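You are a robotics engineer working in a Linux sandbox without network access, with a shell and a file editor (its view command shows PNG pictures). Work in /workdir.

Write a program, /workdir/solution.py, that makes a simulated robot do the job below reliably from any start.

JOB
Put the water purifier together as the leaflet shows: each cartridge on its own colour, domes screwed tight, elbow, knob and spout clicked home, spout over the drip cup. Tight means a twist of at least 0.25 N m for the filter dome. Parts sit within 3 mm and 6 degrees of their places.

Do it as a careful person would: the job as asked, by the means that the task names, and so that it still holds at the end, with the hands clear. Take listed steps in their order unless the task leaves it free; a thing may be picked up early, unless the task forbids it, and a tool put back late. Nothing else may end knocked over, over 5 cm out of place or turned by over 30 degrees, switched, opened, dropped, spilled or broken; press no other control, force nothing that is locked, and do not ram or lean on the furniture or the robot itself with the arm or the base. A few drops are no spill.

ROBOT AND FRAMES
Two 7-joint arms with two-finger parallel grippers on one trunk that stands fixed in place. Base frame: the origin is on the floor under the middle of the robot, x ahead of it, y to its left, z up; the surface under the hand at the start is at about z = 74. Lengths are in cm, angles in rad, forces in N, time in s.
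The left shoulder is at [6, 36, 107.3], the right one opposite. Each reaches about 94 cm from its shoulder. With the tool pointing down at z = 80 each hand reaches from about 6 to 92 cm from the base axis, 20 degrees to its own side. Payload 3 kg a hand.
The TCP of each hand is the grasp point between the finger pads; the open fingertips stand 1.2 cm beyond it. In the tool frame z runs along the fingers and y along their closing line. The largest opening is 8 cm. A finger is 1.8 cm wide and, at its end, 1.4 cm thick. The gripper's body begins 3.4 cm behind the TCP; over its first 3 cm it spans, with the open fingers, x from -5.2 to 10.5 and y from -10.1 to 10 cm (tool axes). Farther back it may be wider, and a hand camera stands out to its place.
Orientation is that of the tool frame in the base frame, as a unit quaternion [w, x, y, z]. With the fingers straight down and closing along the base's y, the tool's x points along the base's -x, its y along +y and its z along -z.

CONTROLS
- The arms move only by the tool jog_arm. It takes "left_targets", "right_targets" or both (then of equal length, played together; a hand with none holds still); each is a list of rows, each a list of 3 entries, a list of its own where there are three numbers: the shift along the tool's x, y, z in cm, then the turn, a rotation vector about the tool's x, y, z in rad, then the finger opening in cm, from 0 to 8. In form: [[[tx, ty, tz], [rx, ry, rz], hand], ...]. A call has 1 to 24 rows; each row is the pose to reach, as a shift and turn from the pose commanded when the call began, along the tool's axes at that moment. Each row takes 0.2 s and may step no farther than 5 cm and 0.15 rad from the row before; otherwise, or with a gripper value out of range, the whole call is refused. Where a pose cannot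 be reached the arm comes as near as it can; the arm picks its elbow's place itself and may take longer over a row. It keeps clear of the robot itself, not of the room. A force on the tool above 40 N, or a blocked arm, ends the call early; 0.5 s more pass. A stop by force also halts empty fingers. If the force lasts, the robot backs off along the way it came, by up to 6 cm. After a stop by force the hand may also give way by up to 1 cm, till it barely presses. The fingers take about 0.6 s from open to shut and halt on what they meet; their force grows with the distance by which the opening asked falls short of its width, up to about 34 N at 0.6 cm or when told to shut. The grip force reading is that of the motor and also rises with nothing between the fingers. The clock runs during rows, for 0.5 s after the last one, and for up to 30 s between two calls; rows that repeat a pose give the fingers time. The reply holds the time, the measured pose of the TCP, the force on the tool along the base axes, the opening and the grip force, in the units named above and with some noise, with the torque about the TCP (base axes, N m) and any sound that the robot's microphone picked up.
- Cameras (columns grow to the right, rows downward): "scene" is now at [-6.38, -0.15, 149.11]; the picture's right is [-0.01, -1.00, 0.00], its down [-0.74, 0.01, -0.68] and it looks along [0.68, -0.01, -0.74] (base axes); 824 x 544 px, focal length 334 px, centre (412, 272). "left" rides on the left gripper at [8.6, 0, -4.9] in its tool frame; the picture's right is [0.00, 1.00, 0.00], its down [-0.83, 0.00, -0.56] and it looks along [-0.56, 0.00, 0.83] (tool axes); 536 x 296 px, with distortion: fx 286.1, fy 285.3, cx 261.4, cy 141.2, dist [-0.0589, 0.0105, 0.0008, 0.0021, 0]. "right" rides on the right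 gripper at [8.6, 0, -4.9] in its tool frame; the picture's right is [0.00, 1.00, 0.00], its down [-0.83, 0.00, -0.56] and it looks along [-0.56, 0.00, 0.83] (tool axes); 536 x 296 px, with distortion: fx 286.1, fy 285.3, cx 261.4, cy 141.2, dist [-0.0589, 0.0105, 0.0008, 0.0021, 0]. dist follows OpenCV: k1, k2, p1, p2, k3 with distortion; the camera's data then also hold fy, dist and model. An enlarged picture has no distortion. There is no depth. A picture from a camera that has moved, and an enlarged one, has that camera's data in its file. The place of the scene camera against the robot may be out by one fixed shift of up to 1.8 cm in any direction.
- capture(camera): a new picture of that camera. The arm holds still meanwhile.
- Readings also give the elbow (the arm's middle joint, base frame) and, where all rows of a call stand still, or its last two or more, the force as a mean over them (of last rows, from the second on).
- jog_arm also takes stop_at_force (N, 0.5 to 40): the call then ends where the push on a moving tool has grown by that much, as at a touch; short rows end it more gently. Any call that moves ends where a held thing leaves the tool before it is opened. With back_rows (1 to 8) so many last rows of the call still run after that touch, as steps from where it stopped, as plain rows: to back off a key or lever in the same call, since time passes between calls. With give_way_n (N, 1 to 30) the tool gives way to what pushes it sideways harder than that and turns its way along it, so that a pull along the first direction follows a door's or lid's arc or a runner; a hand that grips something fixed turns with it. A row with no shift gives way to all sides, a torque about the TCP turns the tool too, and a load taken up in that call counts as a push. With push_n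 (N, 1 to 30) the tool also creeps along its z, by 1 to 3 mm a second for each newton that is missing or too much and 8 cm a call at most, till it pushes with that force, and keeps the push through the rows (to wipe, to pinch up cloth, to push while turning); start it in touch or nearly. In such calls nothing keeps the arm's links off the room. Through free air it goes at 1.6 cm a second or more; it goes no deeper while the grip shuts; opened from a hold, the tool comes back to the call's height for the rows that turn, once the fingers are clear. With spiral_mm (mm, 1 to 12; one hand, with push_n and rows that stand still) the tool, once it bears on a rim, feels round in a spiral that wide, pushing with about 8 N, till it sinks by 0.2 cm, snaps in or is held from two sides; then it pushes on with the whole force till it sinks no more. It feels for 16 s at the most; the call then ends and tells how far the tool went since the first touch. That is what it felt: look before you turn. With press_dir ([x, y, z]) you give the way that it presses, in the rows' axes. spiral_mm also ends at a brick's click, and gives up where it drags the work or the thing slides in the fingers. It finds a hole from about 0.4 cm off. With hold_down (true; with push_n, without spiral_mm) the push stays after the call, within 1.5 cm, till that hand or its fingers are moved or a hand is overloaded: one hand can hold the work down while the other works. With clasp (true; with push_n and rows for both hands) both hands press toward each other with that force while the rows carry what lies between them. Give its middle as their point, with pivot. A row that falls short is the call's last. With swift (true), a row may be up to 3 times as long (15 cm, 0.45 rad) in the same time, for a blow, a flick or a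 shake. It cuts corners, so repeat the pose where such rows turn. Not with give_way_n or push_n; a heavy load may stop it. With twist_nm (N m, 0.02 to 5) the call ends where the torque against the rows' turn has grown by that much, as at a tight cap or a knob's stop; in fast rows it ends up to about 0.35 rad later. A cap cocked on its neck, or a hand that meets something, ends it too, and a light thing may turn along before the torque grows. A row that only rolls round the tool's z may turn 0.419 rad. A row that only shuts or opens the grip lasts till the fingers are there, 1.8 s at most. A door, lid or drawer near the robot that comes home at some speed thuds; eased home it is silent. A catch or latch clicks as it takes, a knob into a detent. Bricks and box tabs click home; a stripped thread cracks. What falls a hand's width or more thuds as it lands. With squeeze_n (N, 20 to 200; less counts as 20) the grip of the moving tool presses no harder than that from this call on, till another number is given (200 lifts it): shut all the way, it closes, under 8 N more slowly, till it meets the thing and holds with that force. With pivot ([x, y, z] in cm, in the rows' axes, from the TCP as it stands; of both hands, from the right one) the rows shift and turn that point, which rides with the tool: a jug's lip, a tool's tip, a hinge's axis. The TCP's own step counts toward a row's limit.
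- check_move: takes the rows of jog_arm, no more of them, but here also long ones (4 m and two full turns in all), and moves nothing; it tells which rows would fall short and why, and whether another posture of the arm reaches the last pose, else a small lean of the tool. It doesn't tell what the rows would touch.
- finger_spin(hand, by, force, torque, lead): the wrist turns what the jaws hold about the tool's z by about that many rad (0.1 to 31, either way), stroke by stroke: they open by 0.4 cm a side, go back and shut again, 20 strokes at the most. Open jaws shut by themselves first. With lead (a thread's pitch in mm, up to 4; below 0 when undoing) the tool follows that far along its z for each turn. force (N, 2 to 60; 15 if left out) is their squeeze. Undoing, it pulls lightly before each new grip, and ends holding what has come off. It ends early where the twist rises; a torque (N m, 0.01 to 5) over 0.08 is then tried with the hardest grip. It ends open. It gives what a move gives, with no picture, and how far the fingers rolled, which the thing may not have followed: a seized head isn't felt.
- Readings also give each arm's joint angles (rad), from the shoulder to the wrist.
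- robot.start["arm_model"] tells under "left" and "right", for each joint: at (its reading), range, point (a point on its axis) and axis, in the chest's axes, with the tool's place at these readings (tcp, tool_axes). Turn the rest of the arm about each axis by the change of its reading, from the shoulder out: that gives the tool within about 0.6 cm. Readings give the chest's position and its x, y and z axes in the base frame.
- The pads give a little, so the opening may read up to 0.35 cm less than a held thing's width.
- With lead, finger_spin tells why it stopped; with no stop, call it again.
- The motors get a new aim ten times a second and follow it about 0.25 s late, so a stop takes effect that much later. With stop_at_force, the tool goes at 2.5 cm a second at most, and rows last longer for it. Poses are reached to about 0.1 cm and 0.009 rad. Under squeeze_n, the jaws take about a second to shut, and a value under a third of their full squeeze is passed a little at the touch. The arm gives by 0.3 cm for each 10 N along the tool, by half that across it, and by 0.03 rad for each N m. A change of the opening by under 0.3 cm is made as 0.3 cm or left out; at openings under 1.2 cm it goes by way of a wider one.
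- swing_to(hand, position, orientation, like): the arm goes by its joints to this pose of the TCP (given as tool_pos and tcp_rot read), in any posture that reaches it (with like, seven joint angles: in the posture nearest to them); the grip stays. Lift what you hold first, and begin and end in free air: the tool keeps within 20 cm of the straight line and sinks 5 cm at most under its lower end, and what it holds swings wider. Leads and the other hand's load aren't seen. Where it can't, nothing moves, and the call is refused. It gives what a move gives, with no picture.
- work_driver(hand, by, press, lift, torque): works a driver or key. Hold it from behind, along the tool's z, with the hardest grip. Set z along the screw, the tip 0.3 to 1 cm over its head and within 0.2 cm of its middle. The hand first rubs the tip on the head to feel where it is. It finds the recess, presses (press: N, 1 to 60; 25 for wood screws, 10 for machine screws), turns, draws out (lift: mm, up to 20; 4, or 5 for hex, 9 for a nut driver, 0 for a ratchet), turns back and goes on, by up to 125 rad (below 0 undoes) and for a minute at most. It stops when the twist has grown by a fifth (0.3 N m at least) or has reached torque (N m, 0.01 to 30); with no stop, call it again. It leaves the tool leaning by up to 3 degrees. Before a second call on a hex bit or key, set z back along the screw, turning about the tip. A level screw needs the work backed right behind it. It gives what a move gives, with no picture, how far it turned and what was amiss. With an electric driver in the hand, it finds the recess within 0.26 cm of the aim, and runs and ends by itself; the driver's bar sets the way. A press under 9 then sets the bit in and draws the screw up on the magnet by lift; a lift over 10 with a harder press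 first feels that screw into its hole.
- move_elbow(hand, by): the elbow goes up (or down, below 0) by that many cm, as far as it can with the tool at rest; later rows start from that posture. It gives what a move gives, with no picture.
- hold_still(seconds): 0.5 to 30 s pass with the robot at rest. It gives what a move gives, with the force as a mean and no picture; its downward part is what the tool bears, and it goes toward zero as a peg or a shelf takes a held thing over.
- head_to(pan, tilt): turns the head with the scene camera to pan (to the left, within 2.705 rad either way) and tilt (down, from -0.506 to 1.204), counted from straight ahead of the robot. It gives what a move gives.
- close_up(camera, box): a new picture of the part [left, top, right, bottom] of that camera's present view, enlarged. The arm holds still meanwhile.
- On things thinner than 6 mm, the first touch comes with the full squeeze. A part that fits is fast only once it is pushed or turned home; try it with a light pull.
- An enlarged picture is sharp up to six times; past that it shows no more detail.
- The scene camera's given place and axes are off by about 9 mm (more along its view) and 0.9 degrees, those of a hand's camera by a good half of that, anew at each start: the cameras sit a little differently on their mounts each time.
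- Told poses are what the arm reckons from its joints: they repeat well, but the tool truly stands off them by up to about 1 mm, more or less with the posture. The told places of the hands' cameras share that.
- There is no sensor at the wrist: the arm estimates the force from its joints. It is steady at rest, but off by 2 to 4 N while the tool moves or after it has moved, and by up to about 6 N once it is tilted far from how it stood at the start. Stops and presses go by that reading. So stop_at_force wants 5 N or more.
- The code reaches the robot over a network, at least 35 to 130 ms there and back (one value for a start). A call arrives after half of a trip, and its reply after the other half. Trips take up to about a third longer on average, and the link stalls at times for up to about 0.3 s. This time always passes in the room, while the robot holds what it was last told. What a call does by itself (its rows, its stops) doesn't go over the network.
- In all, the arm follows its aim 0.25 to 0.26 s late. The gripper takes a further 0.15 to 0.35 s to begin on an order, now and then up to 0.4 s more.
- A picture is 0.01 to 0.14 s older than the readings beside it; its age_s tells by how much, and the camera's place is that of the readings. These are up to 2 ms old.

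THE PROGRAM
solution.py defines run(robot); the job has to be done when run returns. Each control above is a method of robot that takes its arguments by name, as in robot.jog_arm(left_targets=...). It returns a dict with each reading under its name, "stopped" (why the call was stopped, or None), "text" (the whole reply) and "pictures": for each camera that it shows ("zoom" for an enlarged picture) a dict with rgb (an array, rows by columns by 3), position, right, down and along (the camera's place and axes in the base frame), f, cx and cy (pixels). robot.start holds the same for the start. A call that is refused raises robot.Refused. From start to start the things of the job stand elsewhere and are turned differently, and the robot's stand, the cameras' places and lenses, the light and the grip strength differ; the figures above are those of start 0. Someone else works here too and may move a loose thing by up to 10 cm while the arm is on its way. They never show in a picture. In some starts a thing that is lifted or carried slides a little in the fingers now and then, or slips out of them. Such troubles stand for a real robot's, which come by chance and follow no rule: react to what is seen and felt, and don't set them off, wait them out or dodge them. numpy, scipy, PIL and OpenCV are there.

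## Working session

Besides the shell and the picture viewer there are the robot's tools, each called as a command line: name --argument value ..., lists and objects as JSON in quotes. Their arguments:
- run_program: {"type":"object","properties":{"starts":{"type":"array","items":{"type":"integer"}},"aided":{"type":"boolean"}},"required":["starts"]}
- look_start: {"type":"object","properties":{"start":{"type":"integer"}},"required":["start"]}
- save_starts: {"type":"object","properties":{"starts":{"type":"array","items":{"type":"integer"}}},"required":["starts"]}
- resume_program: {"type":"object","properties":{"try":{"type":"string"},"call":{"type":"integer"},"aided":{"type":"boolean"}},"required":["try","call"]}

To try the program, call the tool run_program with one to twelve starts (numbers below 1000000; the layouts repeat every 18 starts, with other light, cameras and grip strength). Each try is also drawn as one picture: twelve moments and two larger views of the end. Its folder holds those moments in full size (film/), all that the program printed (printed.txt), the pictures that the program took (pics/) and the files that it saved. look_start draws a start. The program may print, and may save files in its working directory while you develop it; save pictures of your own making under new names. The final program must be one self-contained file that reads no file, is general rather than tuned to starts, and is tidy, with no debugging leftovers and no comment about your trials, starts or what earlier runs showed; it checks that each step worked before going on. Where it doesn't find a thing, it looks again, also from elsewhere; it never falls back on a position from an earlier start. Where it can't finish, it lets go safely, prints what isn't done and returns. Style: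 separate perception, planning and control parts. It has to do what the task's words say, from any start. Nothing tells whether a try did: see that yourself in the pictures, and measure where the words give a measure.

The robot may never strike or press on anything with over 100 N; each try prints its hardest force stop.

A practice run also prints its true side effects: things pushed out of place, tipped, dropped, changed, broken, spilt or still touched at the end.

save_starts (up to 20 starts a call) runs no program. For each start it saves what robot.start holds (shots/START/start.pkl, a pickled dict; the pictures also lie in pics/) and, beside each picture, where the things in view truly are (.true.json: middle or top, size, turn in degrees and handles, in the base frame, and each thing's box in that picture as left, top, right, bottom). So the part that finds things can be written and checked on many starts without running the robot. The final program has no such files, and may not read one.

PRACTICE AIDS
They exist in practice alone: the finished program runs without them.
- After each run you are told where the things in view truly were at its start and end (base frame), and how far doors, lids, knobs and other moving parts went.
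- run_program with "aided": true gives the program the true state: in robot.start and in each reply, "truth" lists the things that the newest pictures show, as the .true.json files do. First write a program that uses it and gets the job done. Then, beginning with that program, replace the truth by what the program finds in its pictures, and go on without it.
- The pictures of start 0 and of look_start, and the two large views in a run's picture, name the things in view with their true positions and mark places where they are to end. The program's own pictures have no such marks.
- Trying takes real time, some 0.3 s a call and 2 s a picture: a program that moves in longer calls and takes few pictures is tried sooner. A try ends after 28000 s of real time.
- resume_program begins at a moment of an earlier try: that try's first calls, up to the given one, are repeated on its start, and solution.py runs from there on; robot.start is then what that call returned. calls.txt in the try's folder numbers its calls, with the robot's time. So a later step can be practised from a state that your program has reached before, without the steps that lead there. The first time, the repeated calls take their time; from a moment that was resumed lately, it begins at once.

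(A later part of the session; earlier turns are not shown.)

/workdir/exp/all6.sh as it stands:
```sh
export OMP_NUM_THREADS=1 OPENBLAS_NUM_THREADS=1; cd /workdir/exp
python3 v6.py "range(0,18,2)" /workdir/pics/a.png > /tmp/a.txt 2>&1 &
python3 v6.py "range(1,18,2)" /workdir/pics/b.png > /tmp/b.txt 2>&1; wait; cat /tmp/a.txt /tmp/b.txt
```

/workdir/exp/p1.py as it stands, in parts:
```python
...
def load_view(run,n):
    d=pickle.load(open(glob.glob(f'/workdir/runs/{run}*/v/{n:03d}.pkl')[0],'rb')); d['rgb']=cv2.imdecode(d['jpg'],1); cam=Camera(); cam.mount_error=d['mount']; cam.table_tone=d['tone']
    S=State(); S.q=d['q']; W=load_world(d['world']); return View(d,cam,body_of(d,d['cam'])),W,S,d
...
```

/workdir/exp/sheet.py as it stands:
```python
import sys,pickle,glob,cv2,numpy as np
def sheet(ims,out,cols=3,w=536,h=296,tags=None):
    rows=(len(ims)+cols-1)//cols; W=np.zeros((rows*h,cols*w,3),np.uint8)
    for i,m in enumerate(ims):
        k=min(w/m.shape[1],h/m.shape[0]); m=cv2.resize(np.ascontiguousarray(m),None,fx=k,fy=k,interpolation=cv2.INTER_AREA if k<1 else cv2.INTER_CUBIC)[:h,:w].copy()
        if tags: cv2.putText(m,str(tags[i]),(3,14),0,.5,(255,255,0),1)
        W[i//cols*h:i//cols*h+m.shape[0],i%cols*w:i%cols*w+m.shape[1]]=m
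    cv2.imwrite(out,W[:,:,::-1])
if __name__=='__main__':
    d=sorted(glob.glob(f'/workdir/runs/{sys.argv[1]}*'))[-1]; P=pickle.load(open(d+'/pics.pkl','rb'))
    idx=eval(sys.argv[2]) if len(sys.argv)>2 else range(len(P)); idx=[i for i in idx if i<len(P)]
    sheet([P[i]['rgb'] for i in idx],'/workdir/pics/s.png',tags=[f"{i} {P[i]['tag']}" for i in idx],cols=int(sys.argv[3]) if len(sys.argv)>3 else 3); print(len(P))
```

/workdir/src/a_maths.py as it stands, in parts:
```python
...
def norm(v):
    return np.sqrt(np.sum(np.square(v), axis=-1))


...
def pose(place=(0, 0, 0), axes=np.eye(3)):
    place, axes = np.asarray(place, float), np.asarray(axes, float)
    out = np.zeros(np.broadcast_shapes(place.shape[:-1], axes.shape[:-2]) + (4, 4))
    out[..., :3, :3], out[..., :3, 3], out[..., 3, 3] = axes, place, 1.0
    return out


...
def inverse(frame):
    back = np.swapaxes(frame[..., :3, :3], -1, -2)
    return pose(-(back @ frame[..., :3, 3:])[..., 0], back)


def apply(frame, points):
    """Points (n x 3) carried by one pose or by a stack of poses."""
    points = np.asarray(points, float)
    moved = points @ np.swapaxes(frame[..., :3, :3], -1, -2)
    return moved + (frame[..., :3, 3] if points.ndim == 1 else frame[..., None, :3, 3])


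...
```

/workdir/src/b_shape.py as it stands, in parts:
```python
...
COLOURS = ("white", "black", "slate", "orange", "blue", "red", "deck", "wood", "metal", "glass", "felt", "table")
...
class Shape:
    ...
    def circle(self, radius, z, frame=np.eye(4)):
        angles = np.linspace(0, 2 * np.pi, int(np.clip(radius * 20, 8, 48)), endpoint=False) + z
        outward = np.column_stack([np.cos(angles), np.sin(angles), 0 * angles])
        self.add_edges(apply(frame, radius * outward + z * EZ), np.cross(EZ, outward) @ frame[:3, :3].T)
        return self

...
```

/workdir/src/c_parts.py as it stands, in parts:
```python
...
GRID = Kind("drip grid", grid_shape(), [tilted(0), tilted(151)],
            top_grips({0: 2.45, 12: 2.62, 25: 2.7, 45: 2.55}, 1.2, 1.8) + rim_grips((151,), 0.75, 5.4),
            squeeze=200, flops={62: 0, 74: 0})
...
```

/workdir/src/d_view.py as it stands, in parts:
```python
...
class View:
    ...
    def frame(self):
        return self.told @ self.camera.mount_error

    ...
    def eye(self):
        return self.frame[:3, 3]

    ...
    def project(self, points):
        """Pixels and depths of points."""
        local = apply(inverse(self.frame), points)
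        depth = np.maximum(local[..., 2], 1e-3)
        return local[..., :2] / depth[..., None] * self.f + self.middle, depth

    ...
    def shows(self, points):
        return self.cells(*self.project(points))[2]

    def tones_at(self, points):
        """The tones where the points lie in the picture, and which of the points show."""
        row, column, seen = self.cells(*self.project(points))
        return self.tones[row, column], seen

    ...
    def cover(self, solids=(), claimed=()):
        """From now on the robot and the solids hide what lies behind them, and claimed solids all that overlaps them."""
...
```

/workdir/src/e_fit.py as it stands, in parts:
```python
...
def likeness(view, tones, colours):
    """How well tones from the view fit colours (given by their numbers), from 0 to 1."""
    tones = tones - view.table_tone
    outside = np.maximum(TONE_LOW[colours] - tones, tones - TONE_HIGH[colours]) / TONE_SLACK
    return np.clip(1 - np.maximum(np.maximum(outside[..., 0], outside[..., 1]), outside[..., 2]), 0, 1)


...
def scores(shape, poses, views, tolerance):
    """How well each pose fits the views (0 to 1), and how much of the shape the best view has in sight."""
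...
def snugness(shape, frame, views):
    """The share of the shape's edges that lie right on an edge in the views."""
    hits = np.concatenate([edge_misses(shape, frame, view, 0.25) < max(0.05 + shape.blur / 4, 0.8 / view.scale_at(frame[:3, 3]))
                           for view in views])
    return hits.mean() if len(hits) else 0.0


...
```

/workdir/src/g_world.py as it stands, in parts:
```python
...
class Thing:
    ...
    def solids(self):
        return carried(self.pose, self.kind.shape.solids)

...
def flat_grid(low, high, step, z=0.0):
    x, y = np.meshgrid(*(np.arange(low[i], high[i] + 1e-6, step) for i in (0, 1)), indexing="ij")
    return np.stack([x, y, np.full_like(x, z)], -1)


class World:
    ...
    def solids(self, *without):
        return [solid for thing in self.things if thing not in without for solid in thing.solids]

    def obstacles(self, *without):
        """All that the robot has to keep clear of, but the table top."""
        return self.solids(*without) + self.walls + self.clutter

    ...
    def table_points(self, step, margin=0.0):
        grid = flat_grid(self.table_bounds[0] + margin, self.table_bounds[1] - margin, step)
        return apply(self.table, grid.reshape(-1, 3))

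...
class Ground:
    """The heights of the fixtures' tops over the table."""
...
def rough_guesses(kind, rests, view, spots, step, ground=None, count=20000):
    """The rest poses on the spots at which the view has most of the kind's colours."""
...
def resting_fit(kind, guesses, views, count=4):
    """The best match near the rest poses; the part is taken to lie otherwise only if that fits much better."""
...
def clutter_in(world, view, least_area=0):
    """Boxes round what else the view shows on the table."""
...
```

```bash
cd /workdir && grep -v "jog_a\|swing" runs/037_start85/log.txt | awk '$1<520' | grep -v "calibrate\|glance" | awk '{k=$2" "$3" "$4" "$5; if (k!=p) print; p=k}' | cut -c1-120 | tail -52; python3 - <<'EOF'
import json,glob,numpy as np
for n in range(18):
    seen={}
    for f in glob.glob(f'/workdir/shots/{n}/pics/*.true.json'):
        d=json.load(open(f)); d=d if isinstance(d,list) else d.get('things',d)
        for t in d: seen[(t['name'],tuple(t.get('middle',t.get('top'))))]=t
    b=[k[1] for k in seen if 'base' in k[0]][0]
    far=sorted(((round(float(np.hypot(k[1][0]-b[0],k[1][1]-b[1]))),k[0][-5:]) for k in seen if 'leaf' not in k[0]),reverse=True)[:2]
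    print(n,np.round(b[:2]),far,len(seen),end=' | ')
EOF
```

```text
 108 fixture #33 leaflet 0.39 sh1.00 sn0.60 e4771399 [75.57, -29.92, 87.13] tilt 60 
 111 fixture #33 board 0.65 sh0.82 sn0.86 e9978699 [31.66, -34.7, 74.89] tilt 0 
 113 fixture #33 block 0.47 sh1.00 sn0.77 e6373699 [62.95, -13.92, 75.11] tilt 0 
 114 find #33 white cartridge 0.73 sh1.00 sn0.66 e9797899 [39.86, 0.21, 78.24] tilt 2 
 115 find #33 black cartridge 0.62 sh1.00 sn0.91 e8757899 [60.74, -2.05, 78.24] tilt 1 
 116 find #33 orange cartridge 0.79 sh1.00 sn0.88 e9898999 [40.16, 8.23, 78.25] tilt 1 
 140 find #33 filter dome 0.48 sh1.00 sn0.86 e5684589 [40.71, -53.21, 76.82] tilt 90 
 142 find #33 sealing ring 0.82 sh1.00 sn0.94 e9898999 [34.53, -23.78, 75.78] tilt 1 
 160 find #33 hose elbow 0.48 sh1.00 sn0.79 e6865489 [49.46, -13.6, 74.97] tilt 90 
 162 find #33 stopper 0.55 sh1.00 sn0.80 e9645699 [32.37, -53.52, 75.31] tilt 1 
 162 find #33 stopper 0.70 sh1.00 sn0.69 e9767999 [24.65, -38.39, 75.31] tilt 1 
 163 find #33 stopper 0.46 sh0.78 sn0.88 e6744699 [38.66, -65.1, 75.31] tilt 1 
 163 find #33 knob 0.54 sh1.00 sn0.86 e6385799 [45.74, -63.25, 74.97] tilt 1 
 164 find #33 drip cup 0.48 sh1.00 sn0.83 e3686598 [44.13, -69.49, 74.89] tilt 0 
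 166 find #33 drip grid 0.36 sh1.00 sn0.55 e4343588 [44.89, -70.44, 75.07] tilt 2 
 200 find #33 spout 0.58 sh0.70 sn0.87 e8789989 [48.58, 4.78, 75.36] tilt 99 
 201 find #33 filter dome 0.46 sh1.00 sn0.86 e5674589 [40.72, -53.23, 76.8] tilt 90 
 201 find #33 hose elbow 0.48 sh1.00 sn0.78 e6855489 [49.45, -13.6, 74.98] tilt 90 
 201 find #33 stopper 0.44 sh0.78 sn0.86 e7643699 [38.65, -65.09, 75.31] tilt 0 
 202 find #33 drip cup 0.50 sh1.00 sn0.83 e4785598 [44.13, -69.49, 74.89] tilt 1 
 202 find #33 drip grid 0.20 sh0.59 sn0.37 e1279288 [68.65, -16.65, 76.64] tilt 33 
 248 inspect #35 spout 0.75 sh1.00 sn0.84 e9999989 [48.82, 4.94, 75.36] tilt 99 
 267 inspect #37 filter dome 0.54 sh1.00 sn0.56 e6847698 [40.76, -53.26, 76.8] tilt 91 
 276 inspect #39 filter dome 0.61 sh1.00 sn0.62 e8677889 [70.25, -61.08, 76.78] tilt 91 
 285 inspect #41 filter dome 0.41 sh1.00 sn0.55 e6556678 [57.37, -58.62, 80.19] tilt 0 
 296 inspect #43 hose elbow 0.54 sh1.00 sn0.92 e8878769 [49.59, -13.58, 74.93] tilt 91 
 309 inspect #45 stopper 0.68 sh1.00 sn0.59 e8767799 [38.55, -65.06, 75.32] tilt 1 
 314 find #46 drip grid 0.39 sh0.88 sn0.88 e8626779 [63.63, -20.39, 76.53] tilt 40 
 324 inspect #48 drip grid 0.15 sh1.00 sn0.36 e0322279 [63.93, -19.72, 77.04] tilt 61 
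 325 find #48 drip grid 0.17 sh0.78 sn0.68 e2502279 [62.81, -21.11, 77.14] tilt 34 
 334 inspect #50 drip grid 0.27 sh1.00 sn0.54 e4514479 [63.11, -19.98, 77.28] tilt 53 
 334 find #50 drip grid 0.16 sh0.51 sn0.47 e2023169 [61.54, -20.23, 76.69] tilt 33 
 338 find #51 drip grid 0.12 sh0.24 sn0.38 e0000079 [88.45, 2.36, 75.08] tilt 0 
 350 find #52 drip grid 0.14 sh0.66 sn0.28 e0133378 [24.48, -39.48, 75.45] tilt 10 
 359 find #53 drip grid 0.19 sh0.34 sn0.41 e4001479 [71.49, -66.32, 75.08] tilt 1 
 369 find #54 drip grid 0.14 sh0.14 sn0.45 e2040089 [70.72, -21.55, 75.09] tilt 0 
 374 find #55 drip grid 0.16 sh0.45 sn0.34 e0120098 [37.22, -20.39, 76.21] tilt 14 
 385 find #56 drip grid 0.16 sh0.49 sn0.40 e0240097 [88.62, -20.52, 75.08] tilt 1 
 395 find #57 drip grid 0.18 sh0.81 sn0.80 e2216278 [57.82, -19.15, 76.54] tilt 41 
 400 find #58 drip grid 0.24 sh0.30 sn0.45 e8706379 [58.66, -59.84, 75.28] tilt 7 
 406 find #59 drip grid 0.45 sh1.00 sn0.92 e7818687 [41.9, -21.62, 76.59] tilt 37 
 415 inspect #61 drip grid 0.10 sh1.00 sn0.23 e1020278 [42.52, -20.28, 76.84] tilt 29 
 416 find #61 drip grid 0.42 sh1.00 sn0.92 e6718787 [41.25, -24.75, 76.73] tilt 36 
 425 inspect #63 drip grid 0.29 sh1.00 sn0.32 e4515578 [40.17, -24.74, 76.94] tilt 53 
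 425 find #63 drip grid 0.40 sh1.00 sn0.92 e7818777 [40.28, -27.41, 76.55] tilt 37 
 436 inspect #65 drip grid 0.11 sh1.00 sn0.22 e1121178 [42.18, -19.97, 76.56] tilt 32 
 442 find #66 drip grid 0.14 sh0.66 sn0.48 e1820179 [57.15, -62.39, 75.08] tilt 1 
 452 find #67 drip grid 0.20 sh0.90 sn0.40 e3132279 [50.94, 19.14, 75.07] tilt 5 
 459 find #68 drip grid 0.15 sh0.57 sn0.40 e0200297 [24.92, -15.72, 75.08] tilt 1 
 482 inspect #71 sealing ring 0.80 sh1.00 sn0.68 e9898899 [36.49, -16.61, 75.73] tilt 2 
 484 PLAN sealing ring | sealing ring 3.1 right grip 3 lean 2 carry goal clock 241.5
 510 in hand #75 sealing ring 0.32 sh0.65 sn0.80 e8690773 [0.04, 2.52, 1.02] tilt 177 moved [0.04, -0.03, 0.01, -0.97, -Traceback (most recent call last):
  File "<stdin>", line 6, in <module>
TypeError: 'NoneType' object is not iterable
```

```bash
cd /workdir && cat survey.py | head -20; cat src/g_world.py
```

```text
import json,pickle,numpy as np
for s in range(18):
    d=pickle.load(open(f'shots/{s}/start.pkl','rb'))
    print('=== ',s,'L',d['left_tool_pos'],'R',d['right_tool_pos'],d['head pan, tilt'])
    seen={}
    for c in ['scene','left','right']:
        for t in json.load(open(f'shots/{s}/pics/000_{c}.true.json'))['things']:
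            seen[(t['name'],tuple(t['centre']))]=t
    for k in sorted(seen):
        t=seen[k]; print('  ',t['name'],t['centre'],t['size'],t['yaw'],t['tilt'],t['foot_top_z'],{a:b for a,b in t.items() if a not in('name','centre','size','yaw','tilt','foot_top_z','box')} or '')
# ======================================================================================
# Perception: what is known of the table and the things on it
# ======================================================================================

SURE, LIKELY = 0.5, 0.28      # scores of a match
SEAM = 0.3                    # width of the dark seam between the table and the wall
FIRST_DOUBT = 4.0             # how far off things may be before the cameras are calibrated


class Thing:
    """A part or a fixture at its pose."""

    def __init__(self, kind, frame, score=1.0):
        self.kind, self.pose, self.score = kind, frame, score
        self.home = None           # the step of the job by which it has been fitted

    @property
    def solids(self):
        return carried(self.pose, self.kind.shape.solids)

    @property
    def hull(self):
        return apply(self.pose, self.kind.shape.hull)

    @property
    def centre(self):
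        return apply(self.pose, self.kind.shape.centre)

    @property
    def rolls(self):
        """Whether it is a long round thing on its side."""
        return self.kind.shape.fold > 1 and self.kind.shape.size > 4 and abs(self.pose[2, 2]) < 0.3


def flat_grid(low, high, step, z=0.0):
    x, y = np.meshgrid(*(np.arange(low[i], high[i] + 1e-6, step) for i in (0, 1)), indexing="ij")
    return np.stack([x, y, np.full_like(x, z)], -1)


class World:
    def __init__(self):
        self.things = []
        self.table, self.table_bounds = pose((0, 0, TABLE_Z)), np.array([(20.0, -85.0), (115.0, 70.0)])
        self.walls, self.clutter = [], []
        self.paint = {}            # the colour round each neck
        self.mirages = []          # matches that a closer look did not bear out
        self.doubt = FIRST_DOUBT   # how far off all of this may be

    def all_of(self, *kinds):
        return [thing for thing in self.things if thing.kind in kinds]

    def the(self, kind):
        return next(iter(self.all_of(kind)), None)

    @property
    def parts(self):
        return self.all_of(*KIT)

    def missing(self):
        """The kinds of the kit, as often as a part of that kind is still to be found."""
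        return [kind for index, kind in enumerate(KIT) if KIT[:index + 1].count(kind) > len(self.all_of(kind))]

    def discard(self, part):
        self.things.remove(part)
        self.mirages.append(part)

    def doubt_all_under(self, thing):
        for part in self.parts:
            if norm((part.centre - thing.centre)[:2]) < 1.5:
                part.score = 0.0

    def move(self, thing, frame):
        """Gives a thing a new pose; the base takes along all that is fitted on it."""
        for part in self.parts if thing.kind is BASE else ():
            if part.home:
                part.pose = frame @ inverse(thing.pose) @ part.pose
        thing.pose = frame

    def solids(self, *without):
        return [solid for thing in self.things if thing not in without for solid in thing.solids]

    def obstacles(self, *without):
        """All that the robot has to keep clear of, but the table top."""
        return self.solids(*without) + self.walls + self.clutter

    def tall_obstacles(self):
        return self.walls + self.clutter + [solid for leaflet in self.all_of(LEAFLET) for solid in leaflet.solids]

    def table_top(self, height=0.0):
        return cuboid((self.table_bounds[0, 0] - 3, -200, -30), (200, 200, height), self.table)

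    def slab(self, *without):
        """The table with the room that parts may take up on it."""
        return self.table_top(self.ceiling(*without) - TABLE_Z)

    def ceiling(self, *without):
        """The height of the tallest part."""
        tops = [thing.hull[:, 2].max() for thing in self.parts if thing not in without]
        return max(tops + [TABLE_Z + DOME_HEIGHT])

    def holes(self):
        return [(thing, thing.pose @ hole) for kind, holes in ((BOARD, BOARD_HOLES), (BLOCK, BLOCK_HOLES))
                for thing in self.all_of(kind) for hole in holes]

    def table_points(self, step, margin=0.0):
        grid = flat_grid(self.table_bounds[0] + margin, self.table_bounds[1] - margin, step)
        return apply(self.table, grid.reshape(-1, 3))

    def inset(self, points):
        """How far points are from the table's front edge."""
        return apply(inverse(self.table), points)[..., 0] - self.table_bounds[0, 0]

    def overlap(self, kind, frames, *without):
        """How deep the inside of a part at these poses reaches into the known things."""
        inside = [solid.frame[:3, 3] for solid in kind.shape.solids if solid.frame[2, 3] > 0]
        points = apply(frames, kind.shape.hull if kind is RING else np.array(inside))
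        depths = [-distances(solid, points).min(-1) for solid in self.solids(*without)]
        return np.max(depths + [np.zeros(frames.shape[:-2])], 0)


class Ground:
    """The heights of the fixtures' tops over the table."""
    CELL, CORNER = 0.2, np.array([-10.0, -120.0])
    SLOPES = np.array(list(itertools.product((0, -1, 1), repeat=2)))

    def __init__(self, world):
        self.heights = np.zeros((1100, 800), np.float32)
        boxes = [solid for thing in world.all_of(BASE, BOARD, BLOCK) for solid in thing.solids]
        for corners in sorted(map(hull_points, boxes), key=lambda corners: corners[:, 2].max()):
            outline = cv2.convexHull(np.round((corners[:, :2] - self.CORNER) / self.CELL).astype(np.int32))
            cv2.fillConvexPoly(self.heights, outline, float(corners[:, 2].max() - TABLE_Z))

    def rested(self, shape, frame, spots):
        """A rest pose set down on each spot of the table, lifted and tipped where it comes to lie on a fixture."""
        frames, balance = pose(spots) @ frame, apply(frame, shape.balance)
        hull = apply(frame, shape.hull)
        hull = hull[np.argsort(hull[:, 2])]
        feet = hull[np.unique(np.round(hull[:, :2] * 3.5 / shape.size), axis=0, return_index=True)[1]]
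        cells = np.round((spots[:, None, :2] + feet[:, :2] - self.CORNER) / self.CELL).astype(int)
        needed = self.heights[cells[..., 1].clip(0, 1099), cells[..., 0].clip(0, 799)] - feet[:, 2]
        some = np.nonzero(needed.max(1) > 0.1)[0]
        if len(some):
            slopes, rows = np.zeros((len(some), 2)), np.arange(len(some))
            for step in (0.25, 0.15, 0.08, 0.04):
                tried = slopes[:, None] + step * self.SLOPES
                lifts = (needed[some, None] - tried @ (feet - balance)[:, :2].T).max(-1)
                slopes = tried[rows, lifts.argmin(1)]
            steps = np.column_stack([0 * slopes, lifts.min(1), slopes[:, 1], -slopes[:, 0], 0 * rows])
            frames[some] = nudged(frames[some], steps, spots[some] + balance)
        return frames


def colour_mask(view, colour, reach):
    """At half size, how much the picture has of the colour within so many pixels. Metal shows by its edges."""
    if COLOURS[colour] == "metal":
        return view.edge_map(reach).max(0)[1::2, 1::2] / np.float32(255)
    return cv2.dilate(likeness(view, view.tones[1::2, 1::2], colour), np.ones((int(reach / 2) + 1,) * 2, np.uint8))


def rough_guesses(kind, rests, view, spots, step, ground=None, count=20000):
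    """The rest poses on the spots at which the view has most of the kind's colours."""
    shape, scale = kind.shape, view.scale_at(spots.mean(0))
    probes = shape.skin[spread_over(14, len(shape.skin))]
    colours, which = np.unique(probes[:, 3].astype(int), return_inverse=True)
    masks = np.stack([colour_mask(view, colour, 0.8 * step * scale) for colour in colours])
    masks = np.maximum(masks, 0.5 * SHEEN[colours, None, None])
    amount = cv2.blur(masks.max(0) - masks.min(), (int(0.75 * shape.size * scale) + 1,) * 2)
    found = []
    for rest in rests:
        row, column, _ = view.cells(*view.project(spots + apply(rest, shape.centre)))
        near = spots[amount[row // 2 - 1, column // 2 - 1] > 0.05]
        for frame in kind.headings(rest, min(0.25, 1.4 * step / shape.size)) @ rest:
            frames = ground.rested(shape, frame, near) if ground else pose(near) @ frame
            row, column, seen = view.cells(*view.project(apply(frames, probes[:, :3])))
            values = np.where(seen, masks[which, row // 2 - 1, column // 2 - 1], 0.4).mean(1) * (seen.mean(1) > 0.3)
            best = np.argsort(-values)[:min(np.sum(values > 0.5), count // 8)]
            found.append((values[best], near[best], frames[best]))
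    values, places, frames = (np.concatenate(column) for column in zip(*found))
    patches = np.floor(places / (4 * step)) @ (1e6, 1e3, 1)
    order = np.lexsort((-values - 0.02 * RANDOM.random(len(values)), patches))
    rank = np.arange(len(order)) - np.searchsorted(patches[order], patches[order])
    return frames[order[np.argsort((rank + 3) / values[order] ** 4)[:count]]]


def fixture_spread(kind):
    step = 0.08 * kind.shape.size
    return np.array([0.6 * step, 0.6 * step, 0.03, 0, 0, 0.07])


def find_fixture(world, kind, view):
    """Looks for the base, the leaflet or a piece of wood, and enters it or its new pose."""
    view.cover(claimed=[solid for thing in world.things if thing.kind not in KIT + [kind] for solid in thing.solids])
    spots, base = world.table_points(max(0.08 * kind.shape.size, 0.6)), world.the(BASE)
    if base is not None:
        spots = spots[norm(spots - base.centre) < (15 if kind is BASE else 45)]
    guesses = rough_guesses(kind, kind.rests, view, spots, 0.08 * kind.shape.size)
    if kind is LEAFLET:
        guesses = guesses[guesses[:, 0, 2] < -0.5]
    if len(guesses):
        match = best_fit(kind.shape, guesses, [view], fixture_spread(kind), count=6)
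        log_match("fixture", kind, match, [view])  # DEV
        if match.score > 0.22 and world.the(kind):
            world.move(world.the(kind), match.pose)
            world.the(kind).score = 1.0
        elif match.score > 0.22:
            world.things.append(Thing(kind, match.pose))
    return world.the(kind)


def find_table(world, view):
    """Fits the table's outline. Walls are taken to stand along its edges, but for the front one."""
    grid = flat_grid((5, -110), (135, 90), 0.5, TABLE_Z).reshape(-1, 3)
    tones, seen = view.cover(claimed=world.solids()).tones_at(grid)
    worth = np.where(seen, likeness(view, tones, COLOURS.index("table")) - 0.4, -0.02)

    def outline(heading):
        places = grid[:, :2] @ turn(heading * EZ)[:2, :2]
        bounds, total = np.array([(45.0, -15.0), (75.0, 25.0)]), 0
        for axis in (0, 1, 0, 1):
            within = (places[:, 1 - axis] > bounds[0, 1 - axis]) & (places[:, 1 - axis] < bounds[1, 1 - axis])
            sums = np.cumsum(np.bincount(((places[within, axis] + 200) * 4).astype(int), worth[within], 1600))
            last = np.argmax(sums - np.minimum.accumulate(sums))
            first = np.argmin(sums[:last + 1])
            bounds[:, axis], total = np.array([first + 1, last + 1]) / 4 - 200, sums[last] - sums[first]
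        return total, heading, bounds

    heading = max(outline(heading)[:2] for heading in np.arange(-0.6, 0.6, 0.04))[1]
    _, heading, bounds = max((outline(heading + change) for change in np.arange(-0.04, 0.04, 0.004)), key=lambda o: o[0])
    world.table, world.table_bounds = pose((0, 0, TABLE_Z)) @ spin(heading), bounds
    (_, right), (back, left) = bounds
    world.walls = [cuboid((-100, right - 30, -30), (back + 30, right, 150), world.table),
                   cuboid((back, right - 30, -30), (back + 30, left + 100, 150), world.table)]


def fit_wall(world, view):
    """Puts the side wall exactly on the line where the table's hue ends."""
    (front, right), (back, _) = world.table_bounds
    grid = flat_grid((front + 2, right - 3), (back - 5, right + 2), 0.05)[::8]
    tones, seen = view.cover(claimed=world.solids()).tones_at(apply(world.table, grid))
    hues = cv2.blur(tones[..., 1:] * (1, 4), (3, 5))
    steps = np.minimum(norm(np.roll(hues, 3, 1) - np.roll(hues, -3, 1)), 0.4)
    steps *= cv2.erode(seen.astype(np.uint8), np.ones((5, 9), np.uint8))
    ends = np.array(list(itertools.product(range(5, grid.shape[1] - 5), repeat=2)))
    lines = np.round(np.linspace(*ends.T, len(grid))).astype(int)
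    first, last = ends[np.take_along_axis(steps, lines, 1).sum(0).argmax()]
    along = grid[-1, last] - grid[0, first]
    seam = world.table @ pose(grid[0, first]) @ spin(np.arctan2(along[1], along[0]))
    world.walls[0] = cuboid((-150, -30, -30), (150, -SEAM, 150), seam)


def sunken(kind, frame):
    """Whether a part at this pose would reach into the table."""
    return apply(frame, kind.shape.hull)[:, 2].min() < TABLE_Z - 0.6


def borne_out(kind, match, views, slack=0.0):
    """Whether the views bear a match out. Bare metal that does not stand upright is easily seen where there is none."""
    least = 1.15 if kind in BARE_METAL and match.pose[2, 2] < 0.95 else 0.82
    return match.score + snugness(kind.shape, match.pose, views) > least - slack


def resting_fit(kind, guesses, views, count=4):
    """The best match near the rest poses; the part is taken to lie otherwise only if that fits much better."""
    sway = min(0.2, 0.8 / kind.shape.size)
    match = best_fit(kind.shape, guesses, views, (0.3, 0.3, 0.02, 0.1 * sway, 0.1 * sway, 0.12), count)
    for _ in range(3 if match.score > 0.2 else 0):
        leaning = best_fit(kind.shape, match.pose[None], views, (0.25, 0.25, 0.25, sway, sway, 0.1))
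        if leaning.score < 1.1 * match.score or sunken(kind, leaning.pose):
            break
        match = leaning
    return match


def find_parts(world, view, fallen=False):
    """Looks for the parts that are missing, the clearest first, and enters them."""
    step, base, ground, guesses = 0.5, world.the(BASE), Ground(world), {}
    spots = world.table_points(step, -1.0)
    spots = spots[(norm(spots - base.centre) < 70) & (np.abs(view.project(spots)[0] - (view.width / 2, view.height / 2))
                                                      < (0.6 * view.width, 0.7 * view.height)).all(1)]
    spots = spots[fallen | (distances(base.solids[0], spots + EZ) > 0.5)]
    for least in (SURE, (SURE + LIKELY) / 2, LIKELY) if len(spots) else ():
        for kind in world.missing():
            claimed = [solid for part in world.parts for solid in part.solids]
            claimed += [cylinder(1.3, -1.4, 0, base.pose @ ELBOW_SOCKET)]
            if kind in BARE_METAL:
                claimed += clutter_in(world, view, 120) + [solid for each in world.all_of(LEAFLET) for solid in each.solids]
            view.cover(world.solids(*world.parts) + world.walls, claimed)
            if kind not in guesses:
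                frames = [rough_guesses(kind, kind.rests if fallen else kind.usual_rests, view, spots, step, ground)]
                frames += [hole @ kind.headings(tilted(90), 0.12) for _, hole in world.holes() * kind.plug]
                frames = np.concatenate(frames)
                values = scores(kind.shape, frames, [view], 0.4)[0] if len(frames) else np.zeros(0)
                guesses[kind] = frames[np.argsort(-values)[:1500]]
            frames = guesses[kind][world.overlap(kind, guesses[kind]) < 0.3]
            for other in world.all_of(kind) + [mirage for mirage in world.mirages if mirage.kind is kind]:
                frames = frames[norm(apply(frames, kind.shape.centre) - other.centre) > 2.0]
            if len(frames):
                match = resting_fit(kind, frames, [view], 6)
                log_match("find", kind, match, [view])  # DEV
                if match.score < least or match.share < 0.4 or world.overlap(kind, match.pose) > 0.5:
                    continue
                if kind not in BARE_METAL:
                    world.things.append(Thing(kind, match.pose, match.score))
                elif borne_out(kind, match, [view], 0.2):
                    world.things.append(Thing(kind, match.pose, LIKELY))


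def local_fit(world, thing, views):
    """The best match for a part near where it is thought to be, however it rests."""
    kind, shape, ground = thing.kind, thing.kind.shape, Ground(world)
    sway = min(0.25, 0.8 / shape.size)
    free = best_fit(shape, thing.pose[None], views, (0.3, 0.3, 0.25, sway, sway, sway))
    spots = flat_grid(thing.centre - 1.2, thing.centre + 1.2, 0.4, TABLE_Z).reshape(-1, 3)
    choices = [] if sunken(kind, free.pose) else [(free.score / 1.1, free)]
    for rests, odds in ((kind.usual_rests, 1.0), (kind.rests[len(kind.usual_rests):], 0.7)):
        guesses = [ground.rested(shape, frame, spots) for rest in rests
                   for frame in kind.headings(rest, min(0.25, 0.7 / shape.size)) @ rest]
        guesses += [hole @ kind.headings(tilted(90), 0.08) for _, hole in world.holes() * (kind.plug and odds == 1)
                    if norm(hole[:3, 3] - thing.pose[:3, 3]) < 3]
        if guesses:
            match = resting_fit(kind, np.concatenate(guesses), views)
            choices.append((match.score * odds, match))
    return max(choices, key=lambda choice: choice[0])[1]


def held_fit(shape, frame, view):
    """The match of a part between the pads, which let it shift along them and turn about their closing line."""
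    spread = np.array([0.12, 0.04, 0.12, 0.015, 0.04, 0.015])
    slides = [(x, 0, z, 0, tip, 0) for x in np.arange(-1, 1.1, 0.25) for z in np.arange(-0.5, 1.3, 0.25)
              for tip in np.arange(-0.3, 0.31, 0.05)]
    return wary_fit(shape, frame, nudged(frame, np.array(slides), np.zeros(3)), [view], spread, spread * (2, 1, 2, 1, 5, 1))


def seated_fit(shape, place, views):
    """The match of a part that should sit at a place, but may stand higher, beside it or askew."""
    shifts = np.vstack([flat_grid((-1.2, -1.2), (1.2, 1.2), 0.3, z).reshape(-1, 3) for z in np.arange(0, 2, 0.3)])
    sway = min(0.2, 0.6 / shape.size)
    askew = best_fit(shape, pose(shifts) @ place, views, (0.25, 0.25, 0.25, sway, sway, sway)).pose
    return wary_fit(shape, place, np.array([askew]), views, np.repeat([0.12, 0.02], 3), np.repeat([0.6, sway], 3))


def clutter_in(world, view, least_area=0):
    """Boxes round what else the view shows on the table."""
    grid = flat_grid(world.table_bounds[0] + 2, world.table_bounds[1] + (-2, 30), 1.0)
    tones, seen = view.cover(claimed=world.solids()).tones_at(apply(world.table, grid))
    foreign = (seen & (likeness(view, tones, COLOURS.index("table")) < 0.3)).astype(np.uint8)
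    foreign = cv2.morphologyEx(cv2.morphologyEx(foreign, cv2.MORPH_CLOSE, np.ones((3, 3), np.uint8)),
                               cv2.MORPH_OPEN, np.ones((6, 6), np.uint8))
    count, labels = cv2.connectedComponents(foreign)
    boxes = []
    for label in range(1, count):
        points = grid[labels == label]
        height = 5.0 if len(points) < 1000 else 28.0
        for front in np.arange(points[:, 0].min(), points[:, 0].max(), 10) if len(points) > least_area else ():
            strip = points[(points[:, 0] >= front) & (points[:, 0] <= front + 10)]
            boxes.append(cuboid(strip.min(0) - (1, 1, 0), strip.max(0) + (0, 0, height), world.table))
    return boxes
```

```bash
cd /workdir && python3 - <<'EOF'
import json,numpy as np
for s in range(18):
    seen={}
    for c in ['scene','left','right']:
        for t in json.load(open(f'shots/{s}/pics/000_{c}.true.json'))['things']: seen[(t['name'],tuple(t['centre']))]=t
    b=[t for t in seen.values() if 'base' in t['name']][0]; a=np.radians(b['yaw']); R=np.array([[np.cos(a),np.sin(a)],[-np.sin(a),np.cos(a)]])
    P=[(t['name'],R@(np.array(t['centre'])-b['centre'])[:2]) for t in seen.values() if any(k in t['name'] for k in('ring','cartr','dome','drip','elbow','knob','spout'))]
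    A=np.array([p for _,p in P]); print(s,np.round(b['centre'][:2]),round(b['yaw']),len(P),A.min(0).round(),A.max(0).round(),np.hypot(*A.T).max().round(), [n for n in('grid','cup','knob','elbow','spout') if not any(n in p[0] for p in P)])
EOF
grep -n "calibrated #" runs/037_start85/log.txt | cut -c1-110; grep -n "inspect #4[0-9].*grid\|inspect #3[0-9].*grid\|find #4[0-9]" runs/037_start85/log.txt | head -3 | cut -c1-120
```

```text
0 [73. -6.] -80 15 [-30. -24.] [36. 15.] 40.0 ['knob', 'spout']
1 [ 52. -32.] -102 15 [-36. -28.] [36. 13.] 37.0 ['grid']
2 [ 67. -19.] -94 15 [-33. -26.] [35. 13.] 43.0 ['knob', 'spout']
3 [ 56. -10.] -85 15 [-37. -24.] [33. 16.] 37.0 ['knob', 'spout']
4 [ 63. -27.] -99 15 [-40. -25.] [34. 20.] 43.0 ['knob', 'spout']
5 [ 57. -22.] -85 15 [-35. -26.] [35. 15.] 37.0 ['knob', 'spout']
6 [ 62. -28.] -87 15 [-33. -32.] [31. 18.] 39.0 ['knob', 'spout']
7 [ 57. -23.] -96 15 [-39. -25.] [35. 23.] 40.0 ['knob', 'spout']
8 [73.  4.] -76 15 [-37. -23.] [34. 11.] 40.0 ['knob', 'spout']
9 [65. -1.] -83 15 [-33. -23.] [36. 23.] 41.0 ['knob', 'spout']
10 [ 60. -19.] -90 15 [-34. -31.] [33. 16.] 43.0 ['knob', 'spout']
11 [ 73. -22.] -100 15 [-37. -26.] [33. 23.] 39.0 ['knob', 'spout']
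12 [60. -3.] -75 15 [-34. -24.] [36. 17.] 37.0 ['knob', 'spout']
13 [ 50. -35.] -105 15 [-39. -24.] [35. 26.] 44.0 ['grid', 'knob']
14 [ 60. -24.] -92 15 [-35. -28.] [32. 12.] 40.0 ['cup', 'knob']
15 [ 58. -25.] -97 15 [-35. -27.] [37. 17.] 40.0 ['knob']
16 [ 65. -16.] -88 15 [-28. -21.] [36. 24.] 39.0 ['knob', 'spout']
17 [ 68. -21.] -93 15 [-32. -27.] [36. 16.] 42.0 ['knob', 'spout']
16:  65 calibrated #17 purifier base 0.44 sh0.30 sn0.92 e7788889 [50.39, -34.99, 77.09] tilt 0 
31: 105 calibrated #33 purifier base 0.46 sh0.40 sn0.91 e6787898 [50.34, -34.93, 77.1] tilt 0 
85: 314 find #46 drip grid 0.39 sh0.88 sn0.88 e8626779 [63.63, -20.39, 76.53] tilt 40 
86: 314 find #46 drip grid 0.40 sh0.99 sn0.87 e7735779 [64.35, -20.42, 76.41] tilt 39 
89: 324 inspect #48 drip grid 0.15 sh1.00 sn0.36 e0322279 [63.93, -19.72, 77.04] tilt 61 
```

```bash
cd /workdir && ./exp/t <<'EOF'
from p1 import *
g=np.array([[25.8,-63.05,75.0]])
for n in [33,46,51,52,53,54,55,56,57,58,59,66,67,68,69,344,345,346]:
    v,W,S,d=load_view('037_start85',n)
    uv=v.project(g)[0]
    print(n,d['cam'],v.eye.round(),(uv/[v.width,v.height]).round(2),v.cover(W.obstacles()).shows(g),v.cover([]).shows(g))
print(W.table_bounds, apply(inverse(W.table),g))
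EOF
```

```text
33 left [ 53. -37. 101.] [[ 1.72 -0.25]] [False] [False]
46 right [ 59. -49. 100.] [[   8.02 -135.4 ]] [False] [False]
51 right [ 64. -29. 100.] [[ -6064.98 -56930.75]] [False] [False]
52 right [ 42. -49. 100.] [[0.55 0.61]] [ True] [ True]
53 right [ 42. -61. 100.] [[ 0.39 -2.04]] [False] [False]
54 right [ 77. -32. 105.] [[1.55 1.64]] [False] [False]
55 right [ 49.   3. 105.] [[1.74 1.39]] [False] [False]
56 right [ 75.  -0. 100.] [[-0.61  0.8 ]] [False] [False]
57 right [ 35. -44. 104.] [[ 0.13 -0.08]] [False] [False]
58 right [ 66. -73. 100.] [[ 2.29 -1.33]] [False] [False]
59 right [ 69. -40. 100.] [[ 1.79 -0.08]] [False] [False]
66 right [ 29. -51. 100.] [[ 0.19 -0.  ]] [False] [False]
67 right [ 43. -27. 100.] [[ 3.68 -5.25]] [False] [False]
68 right [ 35. -30. 105.] [[ 0.37 -0.36]] [False] [False]
69 right [ 39. -44. 100.] [[-0.13 -3.2 ]] [False] [False]
344 right [ 62. -33. 100.] [[-1.85 -2.08]] [False] [False]
345 right [ 36.  -3. 100.] [[-0.49  0.67]] [False] [False]
346 right [ 38. -24. 100.] [[0.02 0.78]] [ True] [ True]
[[ 29.   -59.5 ]
 [ 98.25  69.5 ]] [[ 41.142 -54.298   1.   ]]
```

```bash
cd /workdir && python3 exp/pv.py 037_start85:52,346 2>&1 | tail -2; cat exp/pv.py; ls -t pics | head -2
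```

```text
"pv.py run n1,n2,.. : sheet of raw pictures"
import sys,glob,pickle,cv2,numpy as np
from sheet import sheet
ims=[]
for a in sys.argv[1:]:
    run,ns=a.split(':')
    for n in ns.split(','):
        d=pickle.load(open(glob.glob(f'/workdir/runs/{run}*/v/{int(n):03d}.pkl')[0],'rb')); m=cv2.imdecode(d['jpg'],1); cv2.putText(m,n,(3,20),0,.7,(255,255,0),2); ims.append(m)
sheet(ims,'/workdir/pics/s.png',min(3,len(ims)),500,280)
s.png
a.png
```

View /workdir/pics/s.png

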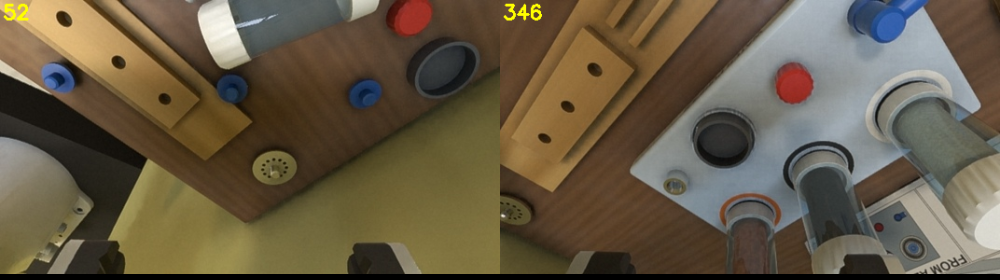

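```bash
cd /workdir && cat src/e_fit.py | sed -n '1,135p'; ./exp/t <<'EOF'
from p1 import *
g=np.array([25.8,-63.05,75.0])
v,W,S,d=load_view('037_start85',52)
W.things=[t for t in W.things if t.kind is not GRID]
F=pose((25.8,-63.05,74))@GRID.rests[0]
cl=clutter_in(W,v,120); print('clutter',[(c.frame[:3,3].round(),c.half.round()) for c in cl])
claimed=[s for p in W.parts for s in p.solids]
for c in (claimed,claimed+cl):
    v.cover(W.solids(*W.parts)+W.walls,c)
    m=resting_fit(GRID,F[None],[v],1); print(m.score,m.share,snugness(GRID.shape,m.pose,[v]),m.pose[:3,3])
spots=W.table_points(.5,-1); spots=spots[(np.abs(v.project(spots)[0]-(v.width/2,v.height/2))<(.6*v.width,.7*v.height)).all(1)]
fr=rough_guesses(GRID,GRID.usual_rests,v,spots,.5,Ground(W)); dd=norm((apply(fr,GRID.shape.centre)-g)); up=fr[:,2,2]>.99; print(len(fr),up.sum(),np.sort(dd[up])[:3])
val=scores(GRID.shape,fr,[v],.4)[0]; o=np.argsort(-val); print([(i,round(val[k],2)) for i,k in enumerate(o) if dd[k]<.7 and up[k]][:4],val[o[:3]])
EOF
```

```text
# ======================================================================================
# Perception: matching shapes to pictures
# ======================================================================================

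# Lowest and highest brightness, warmth and greenness of each colour, counted from the table's.
TONE_RANGES = {
    "white": ((0.25, -0.6, 0.06), (3.0, -0.1, 0.2)),
    "black": ((-5.0, -0.7, 0.04), (-0.42, 0.15, 0.2)),
    "slate": ((-5.0, -0.7, 0.04), (0.3, 0.15, 0.2)),
    "orange": ((-2.0, 0.5, -0.22), (1.0, 3.0, 0.04)),
    "blue": ((-2.0, -4.0, 0.08), (0.7, -0.9, 1.0)),
    "red": ((-2.0, 0.3, -1.0), (0.7, 2.0, -0.26)),
    "deck": ((0.3, -0.8, 0.08), (1.2, -0.48, 0.2)),
    "wood": ((-0.1, 0.0, 0.055), (0.7, 0.6, 0.13)),
    "metal": ((-2.0, -0.6, 0.08), (2.0, 0.3, 0.3)),
    "glass": ((-0.6, -0.65, 0.06), (0.5, -0.15, 0.25)),
    "felt": ((-0.25, -0.52, 0.06), (0.85, 0.05, 0.15)),
    "table": ((-0.9, -0.2, -0.05), (0.35, 0.3, 0.025)),
}
TONE_LOW, TONE_HIGH = (np.array([TONE_RANGES[colour][end] for colour in COLOURS], np.float32) for end in (0, 1))
SHEEN = np.float32([{"metal": 0.7, "glass": 0.5, "white": 0.2}.get(colour, 0) for colour in COLOURS])   # takes any tone
TONE_SLACK = np.array([0.25, 0.12, 0.035], np.float32)

GROUPS = np.r_[np.arange(0, EDGE_COUNT + 1, 16), EDGE_COUNT + SKIN_COUNT, EDGE_COUNT + SKIN_COUNT + HALO_COUNT]

Match = namedtuple("Match", "pose score share")       # share: how much of the shape was in sight
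Sightings = namedtuple("Sightings", "view points planes weights")
RANDOM = np.random.default_rng(0)


def likeness(view, tones, colours):
    """How well tones from the view fit colours (given by their numbers), from 0 to 1."""
    tones = tones - view.table_tone
    outside = np.maximum(TONE_LOW[colours] - tones, tones - TONE_HIGH[colours]) / TONE_SLACK
    return np.clip(1 - np.maximum(np.maximum(outside[..., 0], outside[..., 1]), outside[..., 2]), 0, 1)


def evidence(shape, poses, view, tolerance):
    """For each pose the support by each sector of the edges, by skin and by halo, and the share of each that is in sight."""
    template, poses = shape.as_seen(poses, view.eye)
    local = (inverse(view.frame) @ poses).astype(np.float32)
    points = local[:, :3, :3] @ template.points + local[:, :3, 3:]
    tangents = local[:, :3, :3] @ template.tangents
    depth = np.maximum(points[:, 2], 1e-3)
    flat = points[:, :2] / depth[:, None]
    row, column, seen = view.cells(np.moveaxis(flat, 1, 2) * np.float32(view.f) + view.middle.astype(np.float32), depth)
    run = tangents[:, :2] - flat[:, :, :EDGE_COUNT] * tangents[:, 2:]
    way = np.round(np.arctan2(run[:, 1], run[:, 0]) * (EDGE_WAYS / np.pi)).astype(np.int32) % EDGE_WAYS
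    edges = view.edge_map(np.hypot(tolerance, shape.blur) * view.f / np.median(local[:, 2, 3].clip(5)))
    support = np.empty(seen.shape, np.float32)
    support[:, :EDGE_COUNT] = edges[way, row[:, :EDGE_COUNT], column[:, :EDGE_COUNT]] / np.float32(255)
    support[:, EDGE_COUNT:] = likeness(view, view.tones[row[:, EDGE_COUNT:], column[:, EDGE_COUNT:]], template.colours)
    support[:, EDGE_COUNT:] = np.maximum(np.abs(support[:, EDGE_COUNT:] - (np.arange(SKIN_COUNT + HALO_COUNT) >= SKIN_COUNT)),
                                         SHEEN[template.colours])
    return np.stack([np.add.reduceat(values, GROUPS[:-1], 1, np.float32) / np.diff(GROUPS) for values in (support * seen, seen)])


def scores(shape, poses, views, tolerance):
    """How well each pose fits the views (0 to 1), and how much of the shape the best view has in sight."""
    total, share = np.zeros((2, len(poses), len(GROUPS) - 1)), np.zeros(len(poses))
    for view, start in itertools.product(views, range(0, len(poses), 2000)):
        some = np.s_[start:start + 2000]
        found = evidence(shape, poses[some], view, tolerance)
        total[:, some] += found
        share[some] = np.maximum(share[some], found[1, :, :-2].mean(1))
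    doubt = 0.08 * len(views) + 0.3 * (1 - share[:, None])
    *sectors, skin, halo = ((total[0] + doubt * (0.3, 0.3, 0.3, 0.3, 0.3, 0.4, 0.7)) / (total[1] + doubt)).T
    edges = np.exp(np.mean(np.log(np.add(sectors, 0.03)), 0)) - 0.03
    return edges * (0.15 + 0.85 * skin) * (0.6 + 0.4 * halo), share


def distinct(shape, poses, values, count, apart):
    """The best poses that differ from each other by that much at some point of the shape."""
    probes = shape.centre + shape.size * np.array([EZ, -EZ] + ([] if shape.fold > 1 else [EX]))
    order = np.argsort(-values)
    marks, chosen = apply(poses[order], probes), []
    while len(order) and len(chosen) < count:
        chosen.append(order[0])
        keep = norm(marks - marks[0]).max(1) > apart
        order, marks = order[keep], marks[keep]
    return poses[chosen]


def climb(shape, poses, views, spread, tolerances, crowd=100):
    """Improves each pose by sampling round it; the spread gives shifts and turns along the base's axes."""
    spread = np.asarray(spread, float)
    centres = apply(poses, shape.centre)[:, None]
    mean, sigma = np.zeros((len(poses), 1, 6)), np.tile(spread, (len(poses), 1, 1))
    rows, best = np.arange(len(poses))[:, None], np.zeros((len(poses), 1, 6))
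    for tolerance in tolerances:
        steps = np.concatenate([best, mean, mean + sigma * RANDOM.normal(size=(len(poses), crowd, 6))], 1)
        tried = nudged(poses[:, None], steps, centres)
        values = scores(shape, tried.reshape(-1, 4, 4), views, tolerance)[0]
        values = values.reshape(steps.shape[:2]) * (1 - 0.004 * np.sum((steps / (spread + 1e-9)) ** 2, -1))
        order = np.argsort(-values, 1)
        elite = steps[rows, order[:, :crowd // 10]]
        best, mean = elite[:, :1], elite.mean(1, keepdims=True)
        sigma = 0.75 * elite.std(1, keepdims=True) + 0.2 * sigma
    return tried[rows[:, 0], order[:, 0]]


def sightings(shape, frame, view, reach):
    """Finds the shape's edges in the view, within reach of where the pose puts them."""
    edges = shape.outline(apply(inverse(frame), view.eye))
    edges = edges[(edges[:, 6] > 0) & view.shows(apply(frame, edges[:, :3]))]
    if len(edges) < 6:
        return Sightings(view, np.zeros((0, 3)), np.zeros((0, 3)), np.zeros(0))
    pixels, depth = view.project(apply(frame, edges[:, :3]))
    along = unit(view.project(apply(frame, edges[:, :3] + 0.01 * edges[:, 3:6]))[0] - pixels)
    across, scale = along[:, ::-1] * (1, -1), view.f / np.median(depth)
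    span = max(2.0, reach * scale)
    offsets, profile = np.arange(-span - 1, span + 1.01, 0.5), 0
    for shift in (-2, -1, 0, 1, 2):
        grid = (pixels[:, None] + offsets[:, None] * across[:, None] + shift * along[:, None]).astype(np.float32)
        profile += cv2.remap(view.contrast, grid[..., 0], grid[..., 1], cv2.INTER_LINEAR, None, cv2.BORDER_REPLICATE)
    slope = norm(profile[:, 2:] - profile[:, :-2]) / 5
    before, crest, after = slope[:, :-2], slope[:, 1:-1], slope[:, 2:]
    merit = np.sqrt(crest) * np.exp(-(offsets[2:-2] / span) ** 2) * ((crest >= after) & (crest > before))
    pick = np.arange(len(edges)), merit.argmax(1)
    fine = 0.25 * (before - after)[pick] / np.minimum((before - 2 * crest + after)[pick], -1e-9)
    found = pixels + (offsets[2:-2][pick[1]] + np.clip(fine, -0.5, 0.5))[:, None] * across
    planes = unit(np.cross(np.column_stack([(found - view.middle) / view.f, np.ones(len(found))]),
                           np.column_stack([along, np.zeros(len(found))])))
    weights = ramp(crest[pick], 0.012, 0.05) * (merit[pick] > 0)
    return Sightings(view, edges[:, :3], planes, weights / (0.02 + 0.6 / scale) ** 2 * min(1, 50 / len(edges)))


def misses(frame, seen):
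    """By how many cm the shape's edges miss the edges that were seen."""
    return np.sum(apply(inverse(seen.view.frame) @ frame, seen.points) * seen.planes, -1)


def offset_of(frame, reference, centre):
    """The shift of the centre and the turn that lead from the reference to the pose."""
    return np.r_[apply(frame, centre) - apply(reference, centre), turn_vector(frame[:3, :3] @ reference[:3, :3].T)]
clutter [(array([ 22., -56.,  76.]), array([ 6., 10.,  2.])), (array([ 29., -63.,  76.]), array([4., 6., 2.]))]
0.4617511506649551 1.0 0.872093023255814 [ 25.694 -63.229  74.012]
0.12935999999999998 0.0 0.0 [ 25.8  -63.05  74.  ]
2650 1680 [8.281 8.529 9.276]
[] [0.331 0.326 0.324]
```

```bash
cd /workdir && ./exp/t <<'EOF'
from p1 import *
v,W,S,d=load_view('037_start85',52)
im=cv2.resize(v.rgb,None,fx=2,fy=2)
grid=flat_grid(W.table_bounds[0], W.table_bounds[1], 1.0).reshape(-1,3); P=apply(W.table,grid)
tones,seen=v.cover(claimed=W.solids()).tones_at(P); lk=likeness(v,tones,COLOURS.index('table'))
for p,s,l in zip(v.project(P)[0],seen,lk):
    if s: cv2.circle(im,tuple((2*p).astype(int)),2,(255,0,0) if l<.3 else (0,255,0),-1)
cv2.imwrite('/workdir/pics/a.png',im[...,::-1])
near=seen&(norm(P-(22,-60,74))<2); print((tones[near]-v.table_tone).mean(0))
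EOF
```

```text
[-0.341  0.354  0.06 ]
```

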